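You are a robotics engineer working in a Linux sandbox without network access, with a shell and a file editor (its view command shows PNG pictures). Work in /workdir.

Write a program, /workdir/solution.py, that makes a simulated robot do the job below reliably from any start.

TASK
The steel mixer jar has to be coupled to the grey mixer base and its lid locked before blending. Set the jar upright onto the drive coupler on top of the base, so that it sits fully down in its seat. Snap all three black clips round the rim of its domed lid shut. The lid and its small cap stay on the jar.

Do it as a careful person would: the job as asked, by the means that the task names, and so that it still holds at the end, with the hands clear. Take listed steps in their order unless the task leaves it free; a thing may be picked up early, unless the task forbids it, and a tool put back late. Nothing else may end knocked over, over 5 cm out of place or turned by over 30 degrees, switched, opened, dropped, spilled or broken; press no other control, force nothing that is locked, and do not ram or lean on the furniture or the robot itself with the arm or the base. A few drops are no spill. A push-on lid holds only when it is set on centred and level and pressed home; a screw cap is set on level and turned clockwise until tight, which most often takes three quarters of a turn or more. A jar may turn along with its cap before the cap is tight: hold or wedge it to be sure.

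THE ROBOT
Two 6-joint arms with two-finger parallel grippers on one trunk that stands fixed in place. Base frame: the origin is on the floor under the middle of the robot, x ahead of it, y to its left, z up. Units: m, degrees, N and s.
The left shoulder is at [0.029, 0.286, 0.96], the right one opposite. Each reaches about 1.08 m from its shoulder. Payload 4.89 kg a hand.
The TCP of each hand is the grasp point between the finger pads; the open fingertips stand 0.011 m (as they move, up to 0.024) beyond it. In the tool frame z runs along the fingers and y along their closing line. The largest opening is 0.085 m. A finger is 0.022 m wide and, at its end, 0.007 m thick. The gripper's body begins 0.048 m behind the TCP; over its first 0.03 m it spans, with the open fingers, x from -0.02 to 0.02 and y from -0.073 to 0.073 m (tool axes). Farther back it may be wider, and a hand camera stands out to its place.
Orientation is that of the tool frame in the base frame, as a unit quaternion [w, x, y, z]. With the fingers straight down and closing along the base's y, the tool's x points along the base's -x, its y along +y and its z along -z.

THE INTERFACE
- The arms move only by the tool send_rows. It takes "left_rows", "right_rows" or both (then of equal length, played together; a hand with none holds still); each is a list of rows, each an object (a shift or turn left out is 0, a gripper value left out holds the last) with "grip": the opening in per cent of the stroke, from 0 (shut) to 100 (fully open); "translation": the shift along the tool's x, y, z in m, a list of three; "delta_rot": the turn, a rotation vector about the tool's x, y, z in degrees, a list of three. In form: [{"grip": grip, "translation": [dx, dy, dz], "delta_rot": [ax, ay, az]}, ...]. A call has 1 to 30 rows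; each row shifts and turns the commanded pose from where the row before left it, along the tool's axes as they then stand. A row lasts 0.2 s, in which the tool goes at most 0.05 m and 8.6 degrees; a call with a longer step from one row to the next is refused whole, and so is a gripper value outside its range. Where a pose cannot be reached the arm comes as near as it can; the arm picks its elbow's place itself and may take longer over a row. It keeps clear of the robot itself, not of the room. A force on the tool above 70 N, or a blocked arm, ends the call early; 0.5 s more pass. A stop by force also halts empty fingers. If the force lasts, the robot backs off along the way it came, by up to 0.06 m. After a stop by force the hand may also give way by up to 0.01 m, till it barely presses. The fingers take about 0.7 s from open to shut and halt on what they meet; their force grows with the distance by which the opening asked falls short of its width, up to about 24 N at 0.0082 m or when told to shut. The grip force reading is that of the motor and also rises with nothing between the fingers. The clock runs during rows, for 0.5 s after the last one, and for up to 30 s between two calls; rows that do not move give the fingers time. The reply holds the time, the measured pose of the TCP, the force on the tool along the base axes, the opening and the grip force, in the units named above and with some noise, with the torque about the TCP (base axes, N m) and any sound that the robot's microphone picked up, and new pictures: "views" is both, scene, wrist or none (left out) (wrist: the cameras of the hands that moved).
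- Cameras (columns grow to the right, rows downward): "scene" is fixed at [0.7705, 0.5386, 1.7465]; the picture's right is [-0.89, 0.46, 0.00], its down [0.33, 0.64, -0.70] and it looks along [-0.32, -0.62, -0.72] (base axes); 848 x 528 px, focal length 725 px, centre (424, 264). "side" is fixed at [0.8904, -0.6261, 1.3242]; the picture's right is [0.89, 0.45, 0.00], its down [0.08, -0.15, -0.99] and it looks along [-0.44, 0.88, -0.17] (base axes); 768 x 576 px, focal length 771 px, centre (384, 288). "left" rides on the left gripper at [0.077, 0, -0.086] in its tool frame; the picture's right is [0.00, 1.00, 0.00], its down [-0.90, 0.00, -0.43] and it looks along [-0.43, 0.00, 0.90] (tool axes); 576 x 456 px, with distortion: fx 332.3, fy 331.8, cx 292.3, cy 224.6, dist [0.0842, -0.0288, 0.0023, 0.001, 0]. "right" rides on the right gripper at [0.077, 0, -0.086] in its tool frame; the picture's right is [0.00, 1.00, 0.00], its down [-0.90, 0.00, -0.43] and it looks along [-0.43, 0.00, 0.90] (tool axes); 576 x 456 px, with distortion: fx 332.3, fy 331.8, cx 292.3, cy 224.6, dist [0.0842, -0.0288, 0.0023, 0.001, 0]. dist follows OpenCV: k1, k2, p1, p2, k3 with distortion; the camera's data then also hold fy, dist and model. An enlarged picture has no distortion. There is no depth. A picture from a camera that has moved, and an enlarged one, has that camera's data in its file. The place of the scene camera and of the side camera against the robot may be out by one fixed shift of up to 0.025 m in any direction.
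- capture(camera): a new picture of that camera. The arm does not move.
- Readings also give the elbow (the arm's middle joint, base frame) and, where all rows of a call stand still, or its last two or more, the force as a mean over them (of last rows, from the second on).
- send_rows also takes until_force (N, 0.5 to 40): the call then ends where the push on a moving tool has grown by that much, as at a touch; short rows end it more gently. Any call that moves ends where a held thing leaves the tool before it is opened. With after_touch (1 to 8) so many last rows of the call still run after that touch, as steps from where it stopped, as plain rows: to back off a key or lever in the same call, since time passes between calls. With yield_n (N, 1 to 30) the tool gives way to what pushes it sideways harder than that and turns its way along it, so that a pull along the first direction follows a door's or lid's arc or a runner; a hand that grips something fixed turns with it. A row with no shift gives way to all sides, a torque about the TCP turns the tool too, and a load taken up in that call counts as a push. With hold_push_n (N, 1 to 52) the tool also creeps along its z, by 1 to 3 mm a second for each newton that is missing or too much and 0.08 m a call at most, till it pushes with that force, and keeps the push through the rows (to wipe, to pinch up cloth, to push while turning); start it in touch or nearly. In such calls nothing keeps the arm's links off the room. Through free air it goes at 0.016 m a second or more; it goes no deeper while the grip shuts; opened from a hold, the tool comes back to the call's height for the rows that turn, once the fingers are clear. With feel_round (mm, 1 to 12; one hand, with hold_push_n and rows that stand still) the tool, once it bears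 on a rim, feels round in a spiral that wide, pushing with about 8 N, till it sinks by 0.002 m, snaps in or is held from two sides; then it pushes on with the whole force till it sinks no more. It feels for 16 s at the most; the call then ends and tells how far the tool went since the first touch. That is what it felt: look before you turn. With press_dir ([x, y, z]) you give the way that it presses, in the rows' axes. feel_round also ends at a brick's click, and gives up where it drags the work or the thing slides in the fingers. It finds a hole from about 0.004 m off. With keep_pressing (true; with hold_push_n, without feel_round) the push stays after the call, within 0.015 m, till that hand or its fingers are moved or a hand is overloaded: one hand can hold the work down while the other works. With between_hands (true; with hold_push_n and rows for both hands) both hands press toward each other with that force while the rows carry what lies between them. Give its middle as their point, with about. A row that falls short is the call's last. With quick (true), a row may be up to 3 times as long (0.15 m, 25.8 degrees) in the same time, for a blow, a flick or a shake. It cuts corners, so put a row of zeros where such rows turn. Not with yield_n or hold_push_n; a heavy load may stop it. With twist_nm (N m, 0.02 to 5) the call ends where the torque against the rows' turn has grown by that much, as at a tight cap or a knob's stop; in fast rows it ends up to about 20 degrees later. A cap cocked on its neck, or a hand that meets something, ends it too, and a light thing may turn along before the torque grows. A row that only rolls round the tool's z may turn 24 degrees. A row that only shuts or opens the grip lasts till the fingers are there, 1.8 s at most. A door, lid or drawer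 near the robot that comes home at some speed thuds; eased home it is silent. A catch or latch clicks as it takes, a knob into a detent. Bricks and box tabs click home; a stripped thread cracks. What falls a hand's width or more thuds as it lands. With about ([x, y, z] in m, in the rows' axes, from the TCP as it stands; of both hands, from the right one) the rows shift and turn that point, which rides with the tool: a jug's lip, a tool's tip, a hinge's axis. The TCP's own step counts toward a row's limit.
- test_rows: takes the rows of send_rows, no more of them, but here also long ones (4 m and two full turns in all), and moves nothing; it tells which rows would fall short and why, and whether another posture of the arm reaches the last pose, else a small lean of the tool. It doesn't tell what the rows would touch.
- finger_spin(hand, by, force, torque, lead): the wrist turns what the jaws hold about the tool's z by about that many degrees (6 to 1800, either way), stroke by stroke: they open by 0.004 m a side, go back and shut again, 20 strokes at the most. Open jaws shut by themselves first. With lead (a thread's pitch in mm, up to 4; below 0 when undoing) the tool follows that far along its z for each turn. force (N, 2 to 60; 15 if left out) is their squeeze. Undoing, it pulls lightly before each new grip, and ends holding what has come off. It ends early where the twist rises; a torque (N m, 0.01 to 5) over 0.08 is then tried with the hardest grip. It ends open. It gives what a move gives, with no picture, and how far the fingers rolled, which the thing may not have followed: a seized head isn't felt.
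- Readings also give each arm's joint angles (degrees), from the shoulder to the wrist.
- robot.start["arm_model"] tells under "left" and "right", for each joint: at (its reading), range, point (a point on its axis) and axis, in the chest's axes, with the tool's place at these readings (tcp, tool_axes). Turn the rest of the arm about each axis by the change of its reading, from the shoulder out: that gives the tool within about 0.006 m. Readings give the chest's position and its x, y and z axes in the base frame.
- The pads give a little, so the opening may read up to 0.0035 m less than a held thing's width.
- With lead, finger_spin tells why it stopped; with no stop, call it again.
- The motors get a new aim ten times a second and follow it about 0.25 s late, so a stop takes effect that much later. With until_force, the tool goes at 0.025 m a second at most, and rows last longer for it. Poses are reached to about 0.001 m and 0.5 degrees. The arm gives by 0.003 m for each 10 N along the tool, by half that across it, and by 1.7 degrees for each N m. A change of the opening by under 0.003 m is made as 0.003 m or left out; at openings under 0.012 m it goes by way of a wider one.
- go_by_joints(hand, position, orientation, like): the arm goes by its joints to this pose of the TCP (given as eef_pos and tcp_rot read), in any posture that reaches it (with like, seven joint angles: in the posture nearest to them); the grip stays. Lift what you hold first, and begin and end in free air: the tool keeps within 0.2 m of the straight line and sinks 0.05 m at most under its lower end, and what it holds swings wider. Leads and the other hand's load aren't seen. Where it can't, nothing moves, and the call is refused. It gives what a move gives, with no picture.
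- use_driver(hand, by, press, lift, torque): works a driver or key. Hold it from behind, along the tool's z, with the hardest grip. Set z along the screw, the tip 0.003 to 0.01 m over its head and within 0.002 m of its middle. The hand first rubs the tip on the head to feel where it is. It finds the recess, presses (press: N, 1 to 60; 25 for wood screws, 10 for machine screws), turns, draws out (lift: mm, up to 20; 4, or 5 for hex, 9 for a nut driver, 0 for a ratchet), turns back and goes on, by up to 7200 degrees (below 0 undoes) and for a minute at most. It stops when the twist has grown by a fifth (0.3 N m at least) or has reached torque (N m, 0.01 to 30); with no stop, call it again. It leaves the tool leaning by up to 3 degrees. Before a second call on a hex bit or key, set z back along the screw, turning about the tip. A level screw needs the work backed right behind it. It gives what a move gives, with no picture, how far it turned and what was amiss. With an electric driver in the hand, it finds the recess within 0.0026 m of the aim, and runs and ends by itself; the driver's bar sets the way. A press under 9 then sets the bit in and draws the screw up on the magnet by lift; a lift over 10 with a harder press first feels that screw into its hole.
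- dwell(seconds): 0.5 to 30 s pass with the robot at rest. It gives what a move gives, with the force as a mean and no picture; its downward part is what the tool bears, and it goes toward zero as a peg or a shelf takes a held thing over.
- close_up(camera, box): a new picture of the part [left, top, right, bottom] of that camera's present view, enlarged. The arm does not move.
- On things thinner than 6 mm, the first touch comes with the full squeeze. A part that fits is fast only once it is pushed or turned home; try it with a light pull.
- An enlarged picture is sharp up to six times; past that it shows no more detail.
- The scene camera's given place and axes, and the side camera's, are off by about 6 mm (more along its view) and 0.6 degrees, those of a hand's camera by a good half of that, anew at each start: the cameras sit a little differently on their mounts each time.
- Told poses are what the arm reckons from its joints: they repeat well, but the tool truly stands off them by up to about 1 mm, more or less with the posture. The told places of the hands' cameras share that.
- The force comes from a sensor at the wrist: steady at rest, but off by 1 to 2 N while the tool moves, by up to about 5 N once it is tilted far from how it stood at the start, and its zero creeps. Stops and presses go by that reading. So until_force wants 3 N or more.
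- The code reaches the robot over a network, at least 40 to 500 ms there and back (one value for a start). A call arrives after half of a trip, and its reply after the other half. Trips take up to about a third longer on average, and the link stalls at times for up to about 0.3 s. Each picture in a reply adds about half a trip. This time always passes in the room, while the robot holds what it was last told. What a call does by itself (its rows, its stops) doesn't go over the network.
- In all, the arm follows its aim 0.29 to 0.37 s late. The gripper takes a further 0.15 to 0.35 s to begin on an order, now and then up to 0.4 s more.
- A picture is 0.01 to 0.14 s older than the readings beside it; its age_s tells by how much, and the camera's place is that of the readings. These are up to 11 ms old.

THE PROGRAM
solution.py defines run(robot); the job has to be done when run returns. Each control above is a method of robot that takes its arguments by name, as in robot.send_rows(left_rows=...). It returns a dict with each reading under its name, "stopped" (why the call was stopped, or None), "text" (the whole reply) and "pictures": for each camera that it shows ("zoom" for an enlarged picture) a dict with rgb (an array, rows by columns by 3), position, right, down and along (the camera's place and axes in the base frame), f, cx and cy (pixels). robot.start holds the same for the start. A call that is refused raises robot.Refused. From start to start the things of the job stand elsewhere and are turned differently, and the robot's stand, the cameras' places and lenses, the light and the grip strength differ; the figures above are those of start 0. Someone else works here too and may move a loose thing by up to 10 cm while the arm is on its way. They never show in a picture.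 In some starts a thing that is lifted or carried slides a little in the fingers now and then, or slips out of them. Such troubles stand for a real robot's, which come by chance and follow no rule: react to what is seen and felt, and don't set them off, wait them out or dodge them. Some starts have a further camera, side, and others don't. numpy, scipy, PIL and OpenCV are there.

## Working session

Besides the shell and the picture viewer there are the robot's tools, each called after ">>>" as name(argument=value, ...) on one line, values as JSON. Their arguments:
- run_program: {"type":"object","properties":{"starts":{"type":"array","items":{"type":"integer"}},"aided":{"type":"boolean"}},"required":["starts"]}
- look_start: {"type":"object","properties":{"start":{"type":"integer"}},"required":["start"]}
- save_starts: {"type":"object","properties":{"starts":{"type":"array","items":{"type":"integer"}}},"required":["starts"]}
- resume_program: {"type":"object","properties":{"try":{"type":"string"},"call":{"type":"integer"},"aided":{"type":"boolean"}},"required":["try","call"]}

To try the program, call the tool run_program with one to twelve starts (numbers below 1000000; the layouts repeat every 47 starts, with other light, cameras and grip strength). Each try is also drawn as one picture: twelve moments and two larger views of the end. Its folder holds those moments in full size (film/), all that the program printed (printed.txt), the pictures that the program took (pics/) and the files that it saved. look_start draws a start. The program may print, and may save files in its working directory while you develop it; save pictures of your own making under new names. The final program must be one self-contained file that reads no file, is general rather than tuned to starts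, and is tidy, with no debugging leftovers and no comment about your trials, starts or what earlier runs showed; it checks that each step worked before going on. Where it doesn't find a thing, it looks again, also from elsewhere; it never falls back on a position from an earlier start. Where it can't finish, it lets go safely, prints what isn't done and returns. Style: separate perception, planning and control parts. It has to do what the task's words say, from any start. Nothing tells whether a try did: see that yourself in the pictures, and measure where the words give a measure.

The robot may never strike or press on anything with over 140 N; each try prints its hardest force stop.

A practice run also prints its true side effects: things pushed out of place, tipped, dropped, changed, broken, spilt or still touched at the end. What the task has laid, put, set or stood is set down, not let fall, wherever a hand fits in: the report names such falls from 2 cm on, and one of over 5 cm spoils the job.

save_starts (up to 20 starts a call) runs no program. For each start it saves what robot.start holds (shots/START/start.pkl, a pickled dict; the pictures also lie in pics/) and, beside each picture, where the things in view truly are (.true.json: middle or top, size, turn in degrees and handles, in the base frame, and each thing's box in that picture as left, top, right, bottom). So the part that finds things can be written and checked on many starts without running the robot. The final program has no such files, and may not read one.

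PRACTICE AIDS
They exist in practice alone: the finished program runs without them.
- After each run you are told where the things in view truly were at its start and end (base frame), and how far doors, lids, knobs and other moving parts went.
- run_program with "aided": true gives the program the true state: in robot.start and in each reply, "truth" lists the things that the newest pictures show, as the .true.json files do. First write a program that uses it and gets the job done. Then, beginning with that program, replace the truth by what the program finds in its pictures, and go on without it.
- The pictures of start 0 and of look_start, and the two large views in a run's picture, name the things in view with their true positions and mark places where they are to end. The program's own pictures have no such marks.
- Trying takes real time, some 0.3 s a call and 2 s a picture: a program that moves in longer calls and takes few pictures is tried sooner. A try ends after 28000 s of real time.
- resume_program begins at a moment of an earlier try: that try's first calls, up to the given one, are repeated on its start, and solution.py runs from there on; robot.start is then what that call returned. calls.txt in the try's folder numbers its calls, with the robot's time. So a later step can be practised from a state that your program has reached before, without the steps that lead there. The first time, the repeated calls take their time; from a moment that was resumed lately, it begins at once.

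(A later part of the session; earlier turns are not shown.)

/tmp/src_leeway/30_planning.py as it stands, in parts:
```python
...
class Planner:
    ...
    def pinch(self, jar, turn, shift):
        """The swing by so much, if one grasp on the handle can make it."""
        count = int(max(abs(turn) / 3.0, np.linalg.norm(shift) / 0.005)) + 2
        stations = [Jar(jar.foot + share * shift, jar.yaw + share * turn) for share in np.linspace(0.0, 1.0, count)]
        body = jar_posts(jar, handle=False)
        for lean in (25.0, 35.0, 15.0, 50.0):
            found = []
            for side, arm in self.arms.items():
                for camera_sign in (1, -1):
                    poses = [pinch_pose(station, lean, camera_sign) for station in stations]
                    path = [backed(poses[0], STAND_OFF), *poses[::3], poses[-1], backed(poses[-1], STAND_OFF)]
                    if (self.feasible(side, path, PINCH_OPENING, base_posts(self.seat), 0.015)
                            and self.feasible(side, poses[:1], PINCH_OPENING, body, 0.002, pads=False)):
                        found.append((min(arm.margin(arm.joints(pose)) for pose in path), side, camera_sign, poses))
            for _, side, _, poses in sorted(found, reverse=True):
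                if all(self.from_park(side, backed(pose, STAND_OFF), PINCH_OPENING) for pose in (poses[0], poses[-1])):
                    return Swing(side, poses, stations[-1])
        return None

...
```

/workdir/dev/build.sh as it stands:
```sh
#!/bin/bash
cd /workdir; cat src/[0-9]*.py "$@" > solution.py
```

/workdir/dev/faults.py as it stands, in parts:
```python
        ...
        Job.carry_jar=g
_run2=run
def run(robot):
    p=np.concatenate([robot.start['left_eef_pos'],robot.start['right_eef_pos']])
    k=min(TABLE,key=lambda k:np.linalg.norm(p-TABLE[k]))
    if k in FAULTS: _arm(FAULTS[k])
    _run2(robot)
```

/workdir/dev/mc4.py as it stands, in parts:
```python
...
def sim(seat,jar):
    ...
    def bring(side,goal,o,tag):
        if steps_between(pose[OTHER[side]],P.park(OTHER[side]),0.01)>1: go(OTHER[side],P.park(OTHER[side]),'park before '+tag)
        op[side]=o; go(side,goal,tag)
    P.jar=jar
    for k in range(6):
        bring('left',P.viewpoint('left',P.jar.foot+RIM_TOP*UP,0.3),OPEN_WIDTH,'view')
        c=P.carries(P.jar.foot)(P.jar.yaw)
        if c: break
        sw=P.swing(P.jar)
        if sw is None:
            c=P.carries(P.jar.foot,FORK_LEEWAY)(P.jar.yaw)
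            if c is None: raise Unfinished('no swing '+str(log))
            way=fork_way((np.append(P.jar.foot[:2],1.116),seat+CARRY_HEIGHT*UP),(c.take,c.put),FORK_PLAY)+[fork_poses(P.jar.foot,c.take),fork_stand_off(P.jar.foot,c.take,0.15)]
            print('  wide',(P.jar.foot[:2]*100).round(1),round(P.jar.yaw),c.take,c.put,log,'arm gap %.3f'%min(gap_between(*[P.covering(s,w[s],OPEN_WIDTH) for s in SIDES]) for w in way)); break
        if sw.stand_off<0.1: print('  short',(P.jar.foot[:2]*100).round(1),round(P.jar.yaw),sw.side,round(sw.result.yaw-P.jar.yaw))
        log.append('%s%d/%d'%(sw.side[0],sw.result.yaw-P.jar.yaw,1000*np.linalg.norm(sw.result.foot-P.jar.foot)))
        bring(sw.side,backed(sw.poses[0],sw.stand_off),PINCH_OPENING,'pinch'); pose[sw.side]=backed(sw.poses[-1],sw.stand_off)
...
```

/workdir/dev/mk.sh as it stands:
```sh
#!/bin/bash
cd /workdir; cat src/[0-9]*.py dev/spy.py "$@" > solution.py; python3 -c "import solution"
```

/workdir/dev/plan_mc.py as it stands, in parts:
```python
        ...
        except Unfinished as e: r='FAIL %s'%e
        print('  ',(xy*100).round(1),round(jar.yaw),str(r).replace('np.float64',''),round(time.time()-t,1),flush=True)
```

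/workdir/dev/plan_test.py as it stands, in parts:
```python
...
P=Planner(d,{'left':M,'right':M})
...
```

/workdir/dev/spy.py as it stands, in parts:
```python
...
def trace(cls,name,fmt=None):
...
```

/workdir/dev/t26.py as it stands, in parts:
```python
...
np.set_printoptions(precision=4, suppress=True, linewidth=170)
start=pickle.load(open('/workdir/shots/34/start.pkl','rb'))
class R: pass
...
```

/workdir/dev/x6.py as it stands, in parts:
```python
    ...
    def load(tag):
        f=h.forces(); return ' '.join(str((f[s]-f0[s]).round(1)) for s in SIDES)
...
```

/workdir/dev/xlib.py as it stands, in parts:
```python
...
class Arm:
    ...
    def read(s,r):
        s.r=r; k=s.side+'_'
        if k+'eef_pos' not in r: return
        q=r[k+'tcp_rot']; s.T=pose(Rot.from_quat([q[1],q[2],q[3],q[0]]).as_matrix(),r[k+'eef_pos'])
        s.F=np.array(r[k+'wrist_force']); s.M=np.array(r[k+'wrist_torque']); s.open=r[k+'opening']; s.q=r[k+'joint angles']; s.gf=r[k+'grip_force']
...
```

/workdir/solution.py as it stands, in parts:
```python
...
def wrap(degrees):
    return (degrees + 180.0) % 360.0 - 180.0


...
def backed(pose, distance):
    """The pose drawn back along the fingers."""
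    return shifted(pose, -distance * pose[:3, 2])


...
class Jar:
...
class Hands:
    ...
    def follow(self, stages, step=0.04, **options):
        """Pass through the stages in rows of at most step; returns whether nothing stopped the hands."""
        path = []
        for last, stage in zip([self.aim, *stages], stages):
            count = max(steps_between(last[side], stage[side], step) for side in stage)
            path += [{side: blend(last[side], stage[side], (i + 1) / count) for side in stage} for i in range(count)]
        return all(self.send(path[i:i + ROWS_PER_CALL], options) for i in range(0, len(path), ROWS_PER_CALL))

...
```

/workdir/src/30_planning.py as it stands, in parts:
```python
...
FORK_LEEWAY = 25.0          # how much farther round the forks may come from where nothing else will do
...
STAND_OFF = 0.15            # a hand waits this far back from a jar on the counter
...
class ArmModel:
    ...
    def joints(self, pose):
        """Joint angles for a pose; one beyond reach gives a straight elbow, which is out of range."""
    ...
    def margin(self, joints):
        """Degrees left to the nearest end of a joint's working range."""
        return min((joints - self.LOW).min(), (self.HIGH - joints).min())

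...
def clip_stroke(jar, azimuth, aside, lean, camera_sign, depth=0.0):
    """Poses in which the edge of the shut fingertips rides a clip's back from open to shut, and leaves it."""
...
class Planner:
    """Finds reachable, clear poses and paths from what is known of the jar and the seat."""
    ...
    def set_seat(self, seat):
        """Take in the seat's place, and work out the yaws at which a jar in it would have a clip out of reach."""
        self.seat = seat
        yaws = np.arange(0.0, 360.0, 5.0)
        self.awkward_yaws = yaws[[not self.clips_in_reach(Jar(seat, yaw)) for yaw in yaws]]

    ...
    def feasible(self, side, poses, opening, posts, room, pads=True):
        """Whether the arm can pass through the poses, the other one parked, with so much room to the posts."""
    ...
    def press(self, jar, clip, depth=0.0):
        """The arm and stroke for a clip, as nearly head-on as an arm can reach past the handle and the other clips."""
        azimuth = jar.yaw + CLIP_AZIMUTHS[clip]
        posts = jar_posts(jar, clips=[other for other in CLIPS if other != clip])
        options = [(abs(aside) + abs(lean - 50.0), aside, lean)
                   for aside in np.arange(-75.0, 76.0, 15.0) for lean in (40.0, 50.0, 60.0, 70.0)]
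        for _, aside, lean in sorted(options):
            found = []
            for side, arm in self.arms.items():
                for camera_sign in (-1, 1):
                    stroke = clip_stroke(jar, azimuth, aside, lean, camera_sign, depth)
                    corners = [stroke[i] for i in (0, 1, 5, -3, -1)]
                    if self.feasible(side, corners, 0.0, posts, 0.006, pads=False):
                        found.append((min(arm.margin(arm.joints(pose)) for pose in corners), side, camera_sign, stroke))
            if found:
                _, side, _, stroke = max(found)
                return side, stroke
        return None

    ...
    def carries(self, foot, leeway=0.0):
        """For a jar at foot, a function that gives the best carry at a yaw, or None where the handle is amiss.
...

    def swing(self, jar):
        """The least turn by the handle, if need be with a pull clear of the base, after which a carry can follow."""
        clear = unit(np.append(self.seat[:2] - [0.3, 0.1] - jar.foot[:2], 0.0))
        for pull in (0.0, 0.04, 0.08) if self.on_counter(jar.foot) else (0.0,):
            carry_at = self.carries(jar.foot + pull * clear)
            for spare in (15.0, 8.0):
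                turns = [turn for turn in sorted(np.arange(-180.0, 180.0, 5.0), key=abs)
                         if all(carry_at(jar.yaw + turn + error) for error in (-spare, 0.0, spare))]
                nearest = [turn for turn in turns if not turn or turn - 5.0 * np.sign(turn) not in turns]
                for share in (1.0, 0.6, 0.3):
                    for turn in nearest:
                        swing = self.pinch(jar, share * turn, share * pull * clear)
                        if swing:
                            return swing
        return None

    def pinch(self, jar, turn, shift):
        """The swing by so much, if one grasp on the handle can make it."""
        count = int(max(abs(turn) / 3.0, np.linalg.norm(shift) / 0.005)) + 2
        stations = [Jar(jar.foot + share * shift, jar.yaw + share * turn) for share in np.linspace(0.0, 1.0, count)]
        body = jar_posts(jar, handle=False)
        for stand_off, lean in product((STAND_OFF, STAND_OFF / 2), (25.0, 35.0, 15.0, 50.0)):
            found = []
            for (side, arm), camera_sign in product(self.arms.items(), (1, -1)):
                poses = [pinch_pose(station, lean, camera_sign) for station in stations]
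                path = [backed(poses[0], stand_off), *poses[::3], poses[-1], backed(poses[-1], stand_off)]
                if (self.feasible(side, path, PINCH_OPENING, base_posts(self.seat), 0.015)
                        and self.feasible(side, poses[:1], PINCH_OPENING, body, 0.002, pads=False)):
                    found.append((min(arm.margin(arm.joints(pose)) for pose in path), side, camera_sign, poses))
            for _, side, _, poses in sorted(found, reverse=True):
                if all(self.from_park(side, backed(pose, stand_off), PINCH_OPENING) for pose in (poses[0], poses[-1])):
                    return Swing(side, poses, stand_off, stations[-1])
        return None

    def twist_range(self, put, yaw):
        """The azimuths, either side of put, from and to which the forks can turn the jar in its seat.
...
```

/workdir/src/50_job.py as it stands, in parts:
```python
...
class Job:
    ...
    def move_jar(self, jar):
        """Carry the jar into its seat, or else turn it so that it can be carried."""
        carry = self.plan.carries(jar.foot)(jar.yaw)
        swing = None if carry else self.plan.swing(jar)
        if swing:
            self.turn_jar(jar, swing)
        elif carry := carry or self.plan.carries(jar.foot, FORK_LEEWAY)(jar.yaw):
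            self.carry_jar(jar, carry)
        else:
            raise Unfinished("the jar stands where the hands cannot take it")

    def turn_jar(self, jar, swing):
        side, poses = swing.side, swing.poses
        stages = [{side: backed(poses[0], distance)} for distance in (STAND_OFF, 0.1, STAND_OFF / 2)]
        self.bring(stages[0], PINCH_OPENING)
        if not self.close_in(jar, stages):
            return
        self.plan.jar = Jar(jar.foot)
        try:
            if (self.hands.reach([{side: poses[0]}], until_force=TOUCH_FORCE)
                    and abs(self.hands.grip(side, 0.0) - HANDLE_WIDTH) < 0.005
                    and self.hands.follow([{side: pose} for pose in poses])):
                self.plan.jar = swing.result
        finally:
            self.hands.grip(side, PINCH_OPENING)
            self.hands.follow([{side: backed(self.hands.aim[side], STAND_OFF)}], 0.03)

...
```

```bash
cd /workdir && python3 - <<'EOF'
p='src/30_planning.py'; s=open(p).read()
s=s.replace("    def swing(self, jar):","    def swing(self, jar, stand_off):")
s=s.replace("self.pinch(jar, share * turn, share * pull * clear)","self.pinch(jar, share * turn, share * pull * clear, stand_off)")
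s=s.replace("    def pinch(self, jar, turn, shift):","    def pinch(self, jar, turn, shift, stand_off):")
s=s.replace("        for stand_off, lean in product((STAND_OFF, STAND_OFF / 2), (25.0, 35.0, 15.0, 50.0)):","        for lean in (25.0, 35.0, 15.0, 50.0):")
s=s.replace("""            for side, arm in self.arms.items():
                for camera_sign in (-1, 1):
                    stroke = clip_stroke(jar, azimuth, aside, lean, camera_sign, depth)
                    corners = [stroke[i] for i in (0, 1, 5, -3, -1)]
                    if self.feasible(side, corners, 0.0, posts, 0.006, pads=False):
                        found.append((min(arm.margin(arm.joints(pose)) for pose in corners), side, camera_sign, stroke))
""","""            for (side, arm), camera_sign in product(self.arms.items(), (1, -1)):
                stroke = clip_stroke(jar, azimuth, aside, lean, camera_sign, depth)
                corners = [stroke[i] for i in (0, 1, 5, -3, -1)]
                if self.feasible(side, corners, 0.0, posts, 0.006, pads=False):
                    found.append((min(arm.margin(arm.joints(pose)) for pose in corners), side, camera_sign, stroke))
""")
open(p,'w').write(s)
p='src/50_job.py'; s=open(p).read()
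s=s.replace("stages = [{side: backed(poses[0], distance)} for distance in (STAND_OFF, 0.1, STAND_OFF / 2)]","stages = [{side: backed(poses[0], share * swing.stand_off)} for share in (1.0, 2 / 3)]")
s=s.replace("self.hands.follow([{side: backed(self.hands.aim[side], STAND_OFF)}], 0.03)","self.hands.follow([{side: backed(self.hands.aim[side], swing.stand_off)}], 0.03)")
s=s.replace("swing = None if carry else self.plan.swing(jar)","swing = None if carry else self.plan.swing(jar, STAND_OFF) or self.plan.swing(jar, STAND_OFF / 2)")
open(p,'w').write(s)
p='dev/mc4.py'; s=open(p).read()
s=s.replace("sw=P.swing(P.jar)","sw=P.swing(P.jar,STAND_OFF) or P.swing(P.jar,STAND_OFF/2)")
open(p,'w').write(s)
p='dev/faults.py'; s=open(p).read()
s=s.replace("_run2=run","""    if kind=='short':
        f=Planner.swing
        Planner.swing=lambda s,jar,so: f(s,jar,so) if so<0.1 else None
    if kind=='wide':
        Planner.swing=lambda s,jar,so: None
_run2=run""")
open(p,'w').write(s)
EOF
bash dev/build.sh; awk 'length>120' solution.py
cat > dev/t32.py <<'EOF'
from plan_test import *
rows={}
for f in sorted(glob.glob('/workdir/shots/*/pics/000_scene.true.json'),key=lambda f:int(f.split('/')[3])):
    t=json.load(open(f)); t=t if isinstance(t,list) else t.get('things',t)
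    l=[x for x in t if x['name']=='domed lid']; s=[x for x in t if x['name']=='mixer jar seat']
    rows.setdefault(tuple(np.round(s[0]['top'],2)),[]).append((int(f.split('/')[3]),Jar(np.array([*l[0]['centre'][:2],0.9]),l[0]['yaw'])))
for seat,js in rows.items():
    P.jar=None; P.set_seat(np.array(seat))
    for k,j in js:
        P.jar=j; c=P.carries(j.foot)(j.yaw); o=''
        if c: y=j.yaw+c.put-c.take; o='carry %g %g -> %.0f twist %s'%(c.take,c.put,wrap(y),P.twist_range(c.put,y))
        else:
            w=P.carries(j.foot,FORK_LEEWAY)(j.yaw); sw=P.swing(j,STAND_OFF); o='swing %s %.0f; wide %s'%(sw.side,sw.result.yaw-j.yaw,w and (w.take,w.put))
        print(k,seat[:2],j.foot[:2]*100,round(j.yaw),o,flush=True)
EOF
cd dev; python3 t32.py | sed 's/np.float64//g' | sort -n
```

```text
0 ((0.8), (0.1)) [48.  6.] 23 carry 90 95 -> 28 twist ((107.5), (85.0))
1 ((0.7), (0.15)) [40.7 -9.1] -159 carry 112.5 90 -> 178 twist ((102.5), (77.5))
2 ((0.7), (0.1)) [40.1 11.5] 75 swing left -45; wide None
3 ((0.7), (0.15)) [36.2 14.2] 11 carry 92.5 95 -> 14 twist ((82.5), (107.5))
4 ((0.75), (0.15)) [49.6 -7.3] 108 swing left 45; wide None
5 ((0.8), (0.15)) [ 47.1 -24. ] -76 swing right 75; wide None
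6 ((0.8), (0.2)) [ 51.2 -16.2] 138 carry 77.5 92.5 -> 153 twist ((105.0), (87.5))
7 ((0.8), (0.2)) [ 48.8 -13.7] 108 swing left 40; wide None
8 ((0.75), (0.15)) [43.4 -7.1] 47 carry 107.5 97.5 -> 37 twist ((85.0), (110.0))
9 ((0.75), (0.15)) [46.5  4.1] -93 swing right 80; wide None
10 ((0.8), (0.15)) [ 47.1 -23. ] 5 carry 90 95 -> 10 twist ((85.0), (107.5))
11 ((0.7), (0.15)) [ 43.9 -17.9] 114 swing left 40; wide None
12 ((0.8), (0.2)) [48.   4.5] 95 swing left 50; wide None
13 ((0.75), (0.15)) [ 44.5 -21.7] 24 carry 92.5 95 -> 26 twist ((82.5), (107.5))
14 ((0.8), (0.1)) [53.4 10.3] 151 carry 90 95 -> 156 twist ((107.5), (85.0))
15 ((0.7), (0.15)) [ 40.1 -13.7] -116 swing right -55; wide None
16 ((0.75), (0.2)) [44.  13.3] 93 swing left 55; wide None
17 ((0.8), (0.1)) [52.3 12.2] 70 swing left -25; wide None
18 ((0.75), (0.2)) [50.2 19.3] 113 swing left 35; wide None
19 ((0.7), (0.2)) [41.9  1.3] -12 carry 90 97.5 -> -4 twist ((85.0), (110.0))
20 ((0.75), (0.1)) [48.8 -4.7] -82 swing right 70; wide None
21 ((0.8), (0.15)) [ 54.5 -24.5] -163 swing right -30; wide None
22 ((0.75), (0.15)) [49.2  7. ] 8 carry 92.5 95 -> 10 twist ((82.5), (107.5))
23 ((0.75), (0.1)) [49.3 -3. ] 89 swing left -45; wide None
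24 ((0.7), (0.1)) [42.8  3.2] 27 carry 95 95 -> 27 twist ((82.5), (107.5))
25 ((0.75), (0.2)) [46.3  0.5] -173 carry 107.5 85 -> 164 twist ((97.5), (80.0))
26 ((0.7), (0.2)) [40.8 -2.3] 128 swing left 35; wide None
27 ((0.8), (0.15)) [54.7  1. ] -102 swing right -90; wide None
28 ((0.8), (0.1)) [ 51.2 -11.8] 73 swing left -30; wide None
29 ((0.75), (0.15)) [44.5 -6.4] 60 swing left -20; wide None
34 ((0.7), (0.15)) [42.5 13.9] -50 swing left 30; wide ((72.5), (112.5))
```

```bash
cd /workdir && python3 - <<'EOF'
import pickle
d=pickle.load(open('shots/34/start.pkl','rb'))
open('dev/table.py','a').write('TABLE[34]=%s\n'%[round(float(v),4) for v in (*d['left_eef_pos'],*d['right_eef_pos'])])
p='dev/faults.py'; s=open(p).read()
s=s.replace("_run2=run","""    if kind=='reverse':
        f=Planner.twist_range
        Planner.twist_range=lambda s,*a: f(s,*a)[::-1]
_run2=run""")
open(p,'w').write(s)
EOF
cat > dev/f1.py <<'EOF'

FAULTS={34:('wide',),5:('short',),15:('short',),19:('reverse',),9:('reverse',)}
trace(Planner,'twist_range',lambda a,r:'%s yaw %.1f'%([float(v) for v in r],wrap(a[2])))
EOF
bash dev/mk.sh dev/table.py dev/f1.py dev/faults.py
```

```text
(no output)
```

>>> run_program(starts=[34,1,19,9,5,15])

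```text
start 34: the program ran to its end; ended at 183 s after 63 calls; force stops 0; side effects: none; picture: runs/030_start34/film.png
truly, at the start (base frame, m): steel mixer jar middle [0.435, 0.127, 0.986], turned -50.0 degrees; mixer jar seat top [0.7, 0.15, 1.08], turned -90.0 degrees; lid clip middle [0.405, 0.217, 1.094], turned to 95.0 degrees (shut 0.0, open 95.0); lid clip middle [0.37, 0.081, 1.094], turned to 95.0 degrees (shut 0.0, open 95.0); lid clip middle [0.502, 0.118, 1.094], turned to 95.0 degrees (shut 0.0, open 95.0); small feed cap middle [0.425, 0.139, 1.165], turned -50.0 degrees; domed lid middle [0.425, 0.139, 1.111], turned -50.0 degrees; overload reset button middle [0.646, 0.089, 1.032], slid to -0.0 (shut 0.0, open 0.003); speed dial middle [0.612, 0.103, 0.97], turned to 0.0 degrees (shut 0.0, open 120.0); drive coupler middle [0.7, 0.15, 1.075], turned to -0.0 degrees (shut 0.0, open 360.0); small glass middle [0.615, -0.025, 0.931], turned -90.0 degrees
truly, at the end (base frame, m): steel mixer jar middle [0.716, 0.149, 1.166], turned -10.0 degrees; mixer jar seat top [0.7, 0.15, 1.08], turned -90.0 degrees; lid clip middle [0.635, 0.199, 1.259], turned to 0.0 degrees (shut 0.0, open 95.0); lid clip middle [0.696, 0.071, 1.259], turned to -0.0 degrees (shut 0.0, open 95.0); lid clip middle [0.774, 0.185, 1.259], turned to -0.0 degrees (shut 0.0, open 95.0)
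truly, parts that move: lid clip turns from 0 (shut) to 95 (open) degrees: 95 at the start, 95 to 95 on the way, 95 at the end; lid clip turns from 0 (shut) to 95 (open) degrees: 95 at the start, 95 to 95 on the way, 95 at the end; lid clip turns from 0 (shut) to 95 (open) degrees: 95 at the start, 95 to 95 on the way, 95 at the end; overload reset button slides from 0 (shut) to 3 (open) mm: -0 at the start, -0 to -0 on the way, -0 at the end; speed dial turns from 0 (shut) to 120 (open) degrees: 0 at the start, 0 to 0 on the way, 0 at the end; drive coupler turns from 0 (shut) to 360 (open) degrees: -0 at the start, -0 to 8.1 on the way, 8.1 at the end; lid clip turns from 0 (shut) to 95 (open) degrees: 95 at the start, 95 to 95 on the way, 95 at the end; lid clip turns from 0 (shut) to 95 (open) degrees: 95 at the start, 95 to 95 on the way, 95 at the end
FAULT ('wide',); spot_seat 0.62; spot_jar [419.2 132.6 900. ] None; calibrate [ 700.3  149.4 1079.9]; measure_jar 0.74 [425.  138.8 899.3] -50.0; take_up 72.5 True 10.2; twist_range [100.0, 120.0] yaw -10.0; let_in True [0. 0.]; measure_jar 0.64 [ 701.2  150.6 1079.2] -10.5; measure_jar 0.60 [ 701.3  151.3 1079.2] -10.0; open_clips set();

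start 1: the program ran to its end; ended at 207 s after 73 calls; force stops 0; side effects: none; picture: runs/030_start1/film.png
truly, at the start (base frame, m): steel mixer jar middle [0.392, -0.097, 0.986], turned -159.0 degrees; mixer jar seat top [0.7, 0.15, 1.08], turned -90.0 degrees; lid clip middle [0.487, -0.098, 1.094], turned to 95.0 degrees (shut 0.0, open 95.0); lid clip middle [0.37, -0.02, 1.094], turned to 95.0 degrees (shut 0.0, open 95.0); lid clip middle [0.361, -0.157, 1.094], turned to 95.0 degrees (shut 0.0, open 95.0); small feed cap middle [0.407, -0.091, 1.165], turned -159.0 degrees; domed lid middle [0.407, -0.091, 1.111], turned -159.0 degrees; overload reset button middle [0.645, 0.089, 1.032], slid to -0.0 (shut 0.0, open 0.003); drive coupler middle [0.7, 0.15, 1.075], turned to -0.0 degrees (shut 0.0, open 360.0); speed dial middle [0.612, 0.103, 0.97], turned to 0.0 degrees (shut 0.0, open 120.0)
truly, at the end (base frame, m): steel mixer jar middle [0.684, 0.153, 1.166], turned 173.0 degrees; lid clip middle [0.767, 0.107, 1.259], turned to -0.0 degrees (shut 0.0, open 95.0); lid clip middle [0.701, 0.231, 1.259], turned to 0.1 degrees (shut 0.0, open 95.0); lid clip middle [0.628, 0.114, 1.259], turned to -0.0 degrees (shut 0.0, open 95.0)
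truly, parts that move: lid clip turns from 0 (shut) to 95 (open) degrees: 95 at the start, 95 to 95 on the way, 95 at the end; lid clip turns from 0 (shut) to 95 (open) degrees: 95 at the start, 95 to 95 on the way, 95 at the end; lid clip turns from 0 (shut) to 95 (open) degrees: 95 at the start, 95 to 95 on the way, 95 at the end; overload reset button slides from 0 (shut) to 3 (open) mm: -0 at the start, -0 to -0 on the way, -0 at the end; drive coupler turns from 0 (shut) to 360 (open) degrees: -0 at the start, -30.1 to -0 on the way, -17.2 at the end; speed dial turns from 0 (shut) to 120 (open) degrees: 0 at the start, 0 to 0 on the way, -0 at the end; top drawer slides from 0 (shut) to 475 (open) mm: 0 at the start, 0 to 0 on the way, 0 at the end; lid clip turns from 0 (shut) to 95 (open) degrees: 95 at the start, 95 to 95 on the way, 95 at the end
spot_seat 0.70; spot_jar [409.1 -94.5 900. ] None; calibrate [ 700.7  150.5 1080.6]; measure_jar 0.71 [408.3 -90.5 899.9] -159.0; take_up 112.5 True 9.9; twist_range [102.5, 77.5] yaw 178.5; ratchet ; let_in True [0. 0.]; measure_jar 0.65 [ 700.5  152.  1079.6] 173.5; measure_jar 0.65 [ 701.1  150.9 1079.7] 173.0; open_clips set();

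start 19: the program ran to its end; ended at 190 s after 74 calls; force stops 0; side effects: none; picture: runs/030_start19/film.png
truly, at the start (base frame, m): steel mixer jar middle [0.435, 0.01, 0.986], turned -12.0 degrees; mixer jar seat top [0.7, 0.2, 1.08], turned -90.0 degrees; lid clip middle [0.356, 0.063, 1.094], turned to 95.0 degrees (shut 0.0, open 95.0); lid clip middle [0.411, -0.067, 1.094], turned to 95.0 degrees (shut 0.0, open 95.0); lid clip middle [0.493, 0.043, 1.094], turned to 95.0 degrees (shut 0.0, open 95.0); small feed cap middle [0.419, 0.013, 1.165], turned -12.0 degrees; domed lid middle [0.419, 0.013, 1.111], turned -12.0 degrees; overload reset button middle [0.646, 0.139, 1.032], slid to -0.0 (shut 0.0, open 0.003); drive coupler middle [0.7, 0.2, 1.075], turned to -0.0 degrees (shut 0.0, open 360.0); speed dial middle [0.612, 0.153, 0.97], turned to 0.0 degrees (shut 0.0, open 120.0); mixer grinder middle [0.7, 0.2, 0.998], turned -90.0 degrees; peeled garlic clove middle [0.597, -0.076, 0.912], turned -167.0 degrees; peeled garlic clove middle [0.603, -0.098, 0.912], turned -104.0 degrees; ramekin middle [0.605, -0.195, 0.923], turned -90.0 degrees; peeled garlic clove middle [0.618, -0.101, 0.913], turned -41.0 degrees; peeled garlic clove middle [0.612, -0.063, 0.913], turned 144.0 degrees
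truly, at the end (base frame, m): steel mixer jar middle [0.716, 0.197, 1.166], turned -11.0 degrees; mixer jar seat top [0.7, 0.2, 1.08], turned -90.0 degrees; lid clip middle [0.637, 0.249, 1.259], turned to -0.0 degrees (shut 0.0, open 95.0); lid clip middle [0.694, 0.12, 1.259], turned to -0.0 degrees (shut 0.0, open 95.0); lid clip middle [0.775, 0.231, 1.259], turned to -0.0 degrees (shut 0.0, open 95.0)
truly, parts that move: lid clip turns from 0 (shut) to 95 (open) degrees: 95 at the start, 95 to 95 on the way, 95 at the end; lid clip turns from 0 (shut) to 95 (open) degrees: 95 at the start, 95 to 95 on the way, 95 at the end; lid clip turns from 0 (shut) to 95 (open) degrees: 95 at the start, 95 to 95 on the way, 95 at the end; overload reset button slides from 0 (shut) to 3 (open) mm: -0 at the start, -0 to -0 on the way, -0 at the end; drive coupler turns from 0 (shut) to 360 (open) degrees: -0 at the start, -48.6 to -0 on the way, -45.3 at the end; speed dial turns from 0 (shut) to 120 (open) degrees: 0 at the start, 0 to 0 on the way, 0 at the end; lid clip turns from 0 (shut) to 95 (open) degrees: 95 at the start, 95 to 95 on the way, 95 at the end; lid clip turns from 0 (shut) to 95 (open) degrees: 95 at the start, 95 to 95 on the way, 95 at the end
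FAULT ('reverse',); spot_seat 0.71; spot_jar [434.5  18.2 900. ] None; calibrate [ 699.9  199.4 1081.1]; measure_jar 0.66 [418.7  12.3 900.7] -12.0; take_up 90.0 True 9.9; twist_range [85.0, 110.0] yaw -4.5; missed 101; ratchet ; let_in True [ 0.5 -2. ]; measure_jar 0.67 [ 701.3  198.9 1080.7] -12.0; measure_jar 0.63 [ 701.1  199.2 1080.7] -11.5; open_clips set();

start 9: the program ran to its end; ended at 301 s after 122 calls; force stops 0; side effects: none; picture: runs/030_start9/film.png
truly, at the start (base frame, m): steel mixer jar middle [0.464, 0.025, 0.986], turned -93.0 degrees; mixer jar seat top [0.75, 0.15, 1.08], turned -90.0 degrees; lid clip middle [0.503, 0.111, 1.094], turned to 95.0 degrees (shut 0.0, open 95.0); lid clip middle [0.385, 0.036, 1.094], turned to 95.0 degrees (shut 0.0, open 95.0); lid clip middle [0.507, -0.027, 1.094], turned to 95.0 degrees (shut 0.0, open 95.0); small feed cap middle [0.465, 0.041, 1.165], turned -93.0 degrees; domed lid middle [0.465, 0.041, 1.111], turned -93.0 degrees
truly, at the end (base frame, m): steel mixer jar middle [0.765, 0.15, 1.166], turned -4.0 degrees; mixer jar seat top [0.75, 0.15, 1.08], turned -90.0 degrees; lid clip middle [0.679, 0.191, 1.259], turned to -0.0 degrees (shut 0.0, open 95.0); lid clip middle [0.753, 0.071, 1.259], turned to -0.0 degrees (shut 0.0, open 95.0); lid clip middle [0.818, 0.192, 1.259], turned to -0.0 degrees (shut 0.0, open 95.0)
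truly, parts that move: lid clip turns from 0 (shut) to 95 (open) degrees: 95 at the start, 95 to 95 on the way, 95 at the end; lid clip turns from 0 (shut) to 95 (open) degrees: 95 at the start, 95 to 95 on the way, 95 at the end; lid clip turns from 0 (shut) to 95 (open) degrees: 95 at the start, 95 to 95 on the way, 95 at the end; drive coupler turns from 0 (shut) to 360 (open) degrees: -0 at the start, -3 to 13.7 on the way, 12.7 at the end; overload reset button slides from 0 (shut) to 3 (open) mm: -0 at the start, -0 to -0 on the way, -0 at the end; speed dial turns from 0 (shut) to 120 (open) degrees: 0 at the start, 0 to 0 on the way, -0 at the end; lid clip turns from 0 (shut) to 95 (open) degrees: 95 at the start, 95 to 95 on the way, 95 at the end; lid clip turns from 0 (shut) to 95 (open) degrees: 95 at the start, 95 to 95 on the way, 95 at the end
FAULT ('reverse',); spot_seat 0.69; spot_jar [470.4  29.7 900. ] None; calibrate [ 748.8  150.2 1080.2]; measure_jar 0.65 [463.3  41.7 900.6] -92.0; turn_jar right 80; measure_jar 0.66 [462.7  43.6 900.8] -13.0; take_up 87.5 True 10.2; twist_range [85.0, 110.0] yaw -3.0; missed -66; ratchet ; let_in True [-0.5  1.5]; measure_jar 0.69 [ 749.3  151.2 1080.3] -12.0; take_up 90.0 True 9.4; twist_range [85.0, 110.0] yaw -4.5; let_in True [0. 0.]; measure_jar 0.69 [ 749.7  150.8 1080.1] -4.5; measure_jar 0.65 [ 748.3  150.9 1080.1] -3.5; open_clips set();

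start 5: the program ran to its end; ended at 271 s after 89 calls; force stops 0; side effects: none; picture: runs/030_start5/film.png
truly, at the start (base frame, m): steel mixer jar middle [0.475, -0.256, 0.986], turned -76.0 degrees; mixer jar seat top [0.8, 0.15, 1.08], turned -90.0 degrees; lid clip middle [0.487, -0.162, 1.094], turned to 95.0 degrees (shut 0.0, open 95.0); lid clip middle [0.396, -0.269, 1.094], turned to 95.0 degrees (shut 0.0, open 95.0); lid clip middle [0.531, -0.293, 1.094], turned to 95.0 degrees (shut 0.0, open 95.0); small feed cap middle [0.471, -0.24, 1.165], turned -76.0 degrees; domed lid middle [0.471, -0.24, 1.111], turned -76.0 degrees; overload reset button middle [0.746, 0.089, 1.032], slid to -0.0 (shut 0.0, open 0.003)
truly, at the end (base frame, m): steel mixer jar middle [0.814, 0.154, 1.166], turned 13.0 degrees; mixer jar seat top [0.8, 0.15, 1.08], turned -90.0 degrees; lid clip middle [0.721, 0.169, 1.259], turned to -0.0 degrees (shut 0.0, open 95.0); lid clip middle [0.826, 0.075, 1.259], turned to -0.0 degrees (shut 0.0, open 95.0); lid clip middle [0.853, 0.21, 1.259], turned to -0.0 degrees (shut 0.0, open 95.0)
truly, parts that move: lid clip turns from 0 (shut) to 95 (open) degrees: 95 at the start, 95 to 95 on the way, 95 at the end; lid clip turns from 0 (shut) to 95 (open) degrees: 95 at the start, 95 to 95 on the way, 95 at the end; lid clip turns from 0 (shut) to 95 (open) degrees: 95 at the start, 95 to 95 on the way, 95 at the end; overload reset button slides from 0 (shut) to 3 (open) mm: -0 at the start, -0 to -0 on the way, -0 at the end; drive coupler turns from 0 (shut) to 360 (open) degrees: -0 at the start, -0 to 58.7 on the way, 40.6 at the end; speed dial turns from 0 (shut) to 120 (open) degrees: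 0 at the start, 0 to 0 on the way, -0 at the end; lid clip turns from 0 (shut) to 95 (open) degrees: 95 at the start, 95 to 95 on the way, 95 at the end; lid clip turns from 0 (shut) to 95 (open) degrees: 95 at the start, 95 to 95 on the way, 95 at the end
FAULT ('short',); spot_seat 0.64; spot_jar [ 479. -225.  900.] None; calibrate [ 799.1  149.2 1080.8]; measure_jar 0.67 [ 469.9 -240.8  900.6] -76.0; turn_jar right 75; measure_jar 0.67 [ 468.2 -239.2  900.5] -2.0; take_up 90.0 True 9.5; twist_range [85.0, 107.5] yaw 5.5; ratchet ; let_in True [0. 0.]; measure_jar 0.68 [ 799.2  148.7 1080.4] 11.5; measure_jar 0.66 [ 798.5  150.1 1080.5] 12.5; open_clips set();

start 15: the program ran to its end; ended at 279 s after 95 calls; force stops 0; side effects: none; picture: runs/030_start15/film.png
truly, at the start (base frame, m): steel mixer jar middle [0.394, -0.151, 0.986], turned -116.0 degrees; mixer jar seat top [0.7, 0.15, 1.08], turned -90.0 degrees; lid clip middle [0.464, -0.088, 1.094], turned to 95.0 degrees (shut 0.0, open 95.0); lid clip middle [0.325, -0.11, 1.094], turned to 95.0 degrees (shut 0.0, open 95.0); lid clip middle [0.413, -0.216, 1.094], turned to 95.0 degrees (shut 0.0, open 95.0); small feed cap middle [0.401, -0.137, 1.165], turned -116.0 degrees; domed lid middle [0.401, -0.137, 1.111], turned -116.0 degrees; overload reset button middle [0.646, 0.089, 1.032], slid to -0.0 (shut 0.0, open 0.003); speed dial middle [0.612, 0.103, 0.97], turned to 0.0 degrees (shut 0.0, open 120.0); drive coupler middle [0.7, 0.15, 1.075], turned to -0.0 degrees (shut 0.0, open 360.0); small glass middle [0.615, -0.025, 0.931], turned -90.0 degrees; mixer grinder middle [0.7, 0.15, 0.998], turned -90.0 degrees; ramekin middle [0.605, -0.245, 0.923], turned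 -90.0 degrees; oil bottle cap middle [0.72, -0.515, 1.113], turned -80.0 degrees
truly, at the end (base frame, m): steel mixer jar middle [0.685, 0.152, 1.166], turned 173.0 degrees; mixer jar seat top [0.7, 0.15, 1.08], turned -90.0 degrees; lid clip middle [0.768, 0.106, 1.259], turned to -0.0 degrees (shut 0.0, open 95.0); lid clip middle [0.701, 0.23, 1.259], turned to -0.0 degrees (shut 0.0, open 95.0); lid clip middle [0.629, 0.112, 1.259], turned to -0.0 degrees (shut 0.0, open 95.0)
truly, parts that move: lid clip turns from 0 (shut) to 95 (open) degrees: 95 at the start, 95 to 95 on the way, 95 at the end; lid clip turns from 0 (shut) to 95 (open) degrees: 95 at the start, 95 to 95 on the way, 95 at the end; lid clip turns from 0 (shut) to 95 (open) degrees: 95 at the start, 95 to 95 on the way, 95 at the end; overload reset button slides from 0 (shut) to 3 (open) mm: -0 at the start, -0 to -0 on the way, -0 at the end; speed dial turns from 0 (shut) to 120 (open) degrees: 0 at the start, 0 to 0 on the way, 0 at the end; drive coupler turns from 0 (shut) to 360 (open) degrees: -0 at the start, -25.6 to -0 on the way, -7.9 at the end; lid clip turns from 0 (shut) to 95 (open) degrees: 95 at the start, 95 to 95 on the way, 95 at the end; lid clip turns from 0 (shut) to 95 (open) degrees: 95 at the start, 95 to 95 on the way, 95 at the end
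FAULT ('short',); spot_seat 0.57; spot_jar [ 406.8 -138.5  900. ] None; calibrate [ 700.5  150.2 1080.6]; measure_jar 0.66 [ 401.4 -137.   900.4] -116.0; jar_in_place NO 0.14 [ 8. 16. -4.]; turn_jar right -55; measure_jar 0.69 [ 401.3 -137.   900.2] -116.0; turn_jar right -55; measure_jar 0.62 [ 400.3 -134.1  900.2] -169.5; take_up 107.5 True 9.2; twist_range [107.5, 82.5] yaw 178.0; ratchet ; let_in True [0. 0.]; measure_jar 0.68 [ 702.5  150.  1080.3] 173.0; measure_jar 0.67 [ 701.6  150.2 1080.3] 173.0; open_clips set();
```

```bash
cd /workdir && bash dev/build.sh && cp solution.py dev/final_candidate_2.py && python3 -c "import solution" && diff dev/final_candidate_1.py solution.py | grep '^>' | cut -c3- && grep -c -i -E "spy|FAULT|pickle" solution.py; awk 'length>120' solution.py; md5sum solution.py
```

```text
from itertools import product
FORK_LEEWAY = 25.0          # how much farther round the forks may come from where nothing else will do
    stand_off: float
        self.awkward_yaws = None
        """Take in the seat's place, and work out the yaws at which a jar in it would have a clip out of reach."""
        yaws = np.arange(0.0, 360.0, 5.0)
        self.awkward_yaws = yaws[[not self.clips_in_reach(Jar(seat, yaw)) for yaw in yaws]]

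    def workable(self, yaw):
        """Whether the seated jar has all clips in reach at this yaw, with some to spare."""
        return np.all(np.abs(wrap(self.awkward_yaws - yaw)) >= 10.0)
    def press(self, jar, clip, depth=0.0):
        """The arm and stroke for a clip, as nearly head-on as an arm can reach past the handle and the other clips."""
        azimuth = jar.yaw + CLIP_AZIMUTHS[clip]
        posts = jar_posts(jar, clips=[other for other in CLIPS if other != clip])
            for (side, arm), camera_sign in product(self.arms.items(), (1, -1)):
                stroke = clip_stroke(jar, azimuth, aside, lean, camera_sign, depth)
                corners = [stroke[i] for i in (0, 1, 5, -3, -1)]
                if self.feasible(side, corners, 0.0, posts, 0.006, pads=False):
                    found.append((min(arm.margin(arm.joints(pose)) for pose in corners), side, camera_sign, stroke))
    def clips_in_reach(self, jar):
        return all(self.press(jar, clip) for clip in CLIPS)

    def forks_fit(self, stages):
        posts = base_posts(self.seat)
        return all(self.feasible(side, [stage[side] for stage in stages], OPEN_WIDTH, posts, 0.015) for side in SIDES)
    def fork_azimuths(self, foot, rise, stand_off=None, leeway=0.0):
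        found = []
        for azimuth in np.arange(55.0 - leeway, 131.0 + leeway, 2.5):
            if self.forks_fit(stages):
    def carries(self, foot, leeway=0.0):
        """For a jar at foot, a function that gives the best carry at a yaw, or None where the handle is amiss.

        With leeway, the forks may come from so much farther round the jar, and turn more on the way.
        """
        over_seat = self.seat + CARRY_HEIGHT * UP
        lifted = np.append(foot[:2], over_seat[2])
        takes = self.fork_azimuths(foot, lifted[2] - foot[2], stand_off, leeway)
                         for take in takes for put in puts if abs(take - put) <= 25.0 + 2 * leeway)
                        and self.workable(put + handle)
                        and self.forks_fit(fork_way((lifted, over_seat), (take, put), FORK_PLAY)[::4])):
    def swing(self, jar, stand_off):
                        swing = self.pinch(jar, share * turn, share * pull * clear, stand_off)
    def pinch(self, jar, turn, shift, stand_off):
            for (side, arm), camera_sign in product(self.arms.items(), (1, -1)):
                poses = [pinch_pose(station, lean, camera_sign) for station in stations]
                path = [backed(poses[0], stand_off), *poses[::3], poses[-1], backed(poses[-1], stand_off)]
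                if (self.feasible(side, path, PINCH_OPENING, base_posts(self.seat), 0.015)
                        and self.feasible(side, poses[:1], PINCH_OPENING, body, 0.002, pads=False)):
                    found.append((min(arm.margin(arm.joints(pose)) for pose in path), side, camera_sign, poses))
                if all(self.from_park(side, backed(pose, stand_off), PINCH_OPENING) for pose in (poses[0], poses[-1])):
                    return Swing(side, poses, stand_off, stations[-1])
    def twist_range(self, put, yaw):
        """The azimuths, either side of put, from and to which the forks can turn the jar in its seat.

        The jar creeps on the forks in the direction of that turn, so it leads to where there is yaw to spare.
        """
        low, high = near.min(initial=put), near.max(initial=put)
        return (low, high) if self.workable(yaw + 12.5) else (high, low)
            if not (self.seated and self.plan.clips_in_reach(jar)):
        swing = None if carry else self.plan.swing(jar, STAND_OFF) or self.plan.swing(jar, STAND_OFF / 2)
        if swing:
        elif carry := carry or self.plan.carries(jar.foot, FORK_LEEWAY)(jar.yaw):
            self.carry_jar(jar, carry)
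        stages = [{side: backed(poses[0], share * swing.stand_off)} for share in (1.0, 2 / 3)]
            self.hands.follow([{side: backed(self.hands.aim[side], swing.stand_off)}], 0.03)
        seat, height, yaw = self.plan.seat, self.plan.seat[2] + CARRY_HEIGHT, jar.yaw + carry.put - carry.take
            placed = arrived and forks.let_in(seat, self.plan.twist_range(carry.put, yaw), self.past_teeth)
            self.plan.jar = Jar(seat, yaw)
        press = self.plan.press(jar, clip, depth)
1
5e79488920f9ee668e60f61b10f7aeaa  solution.py
```

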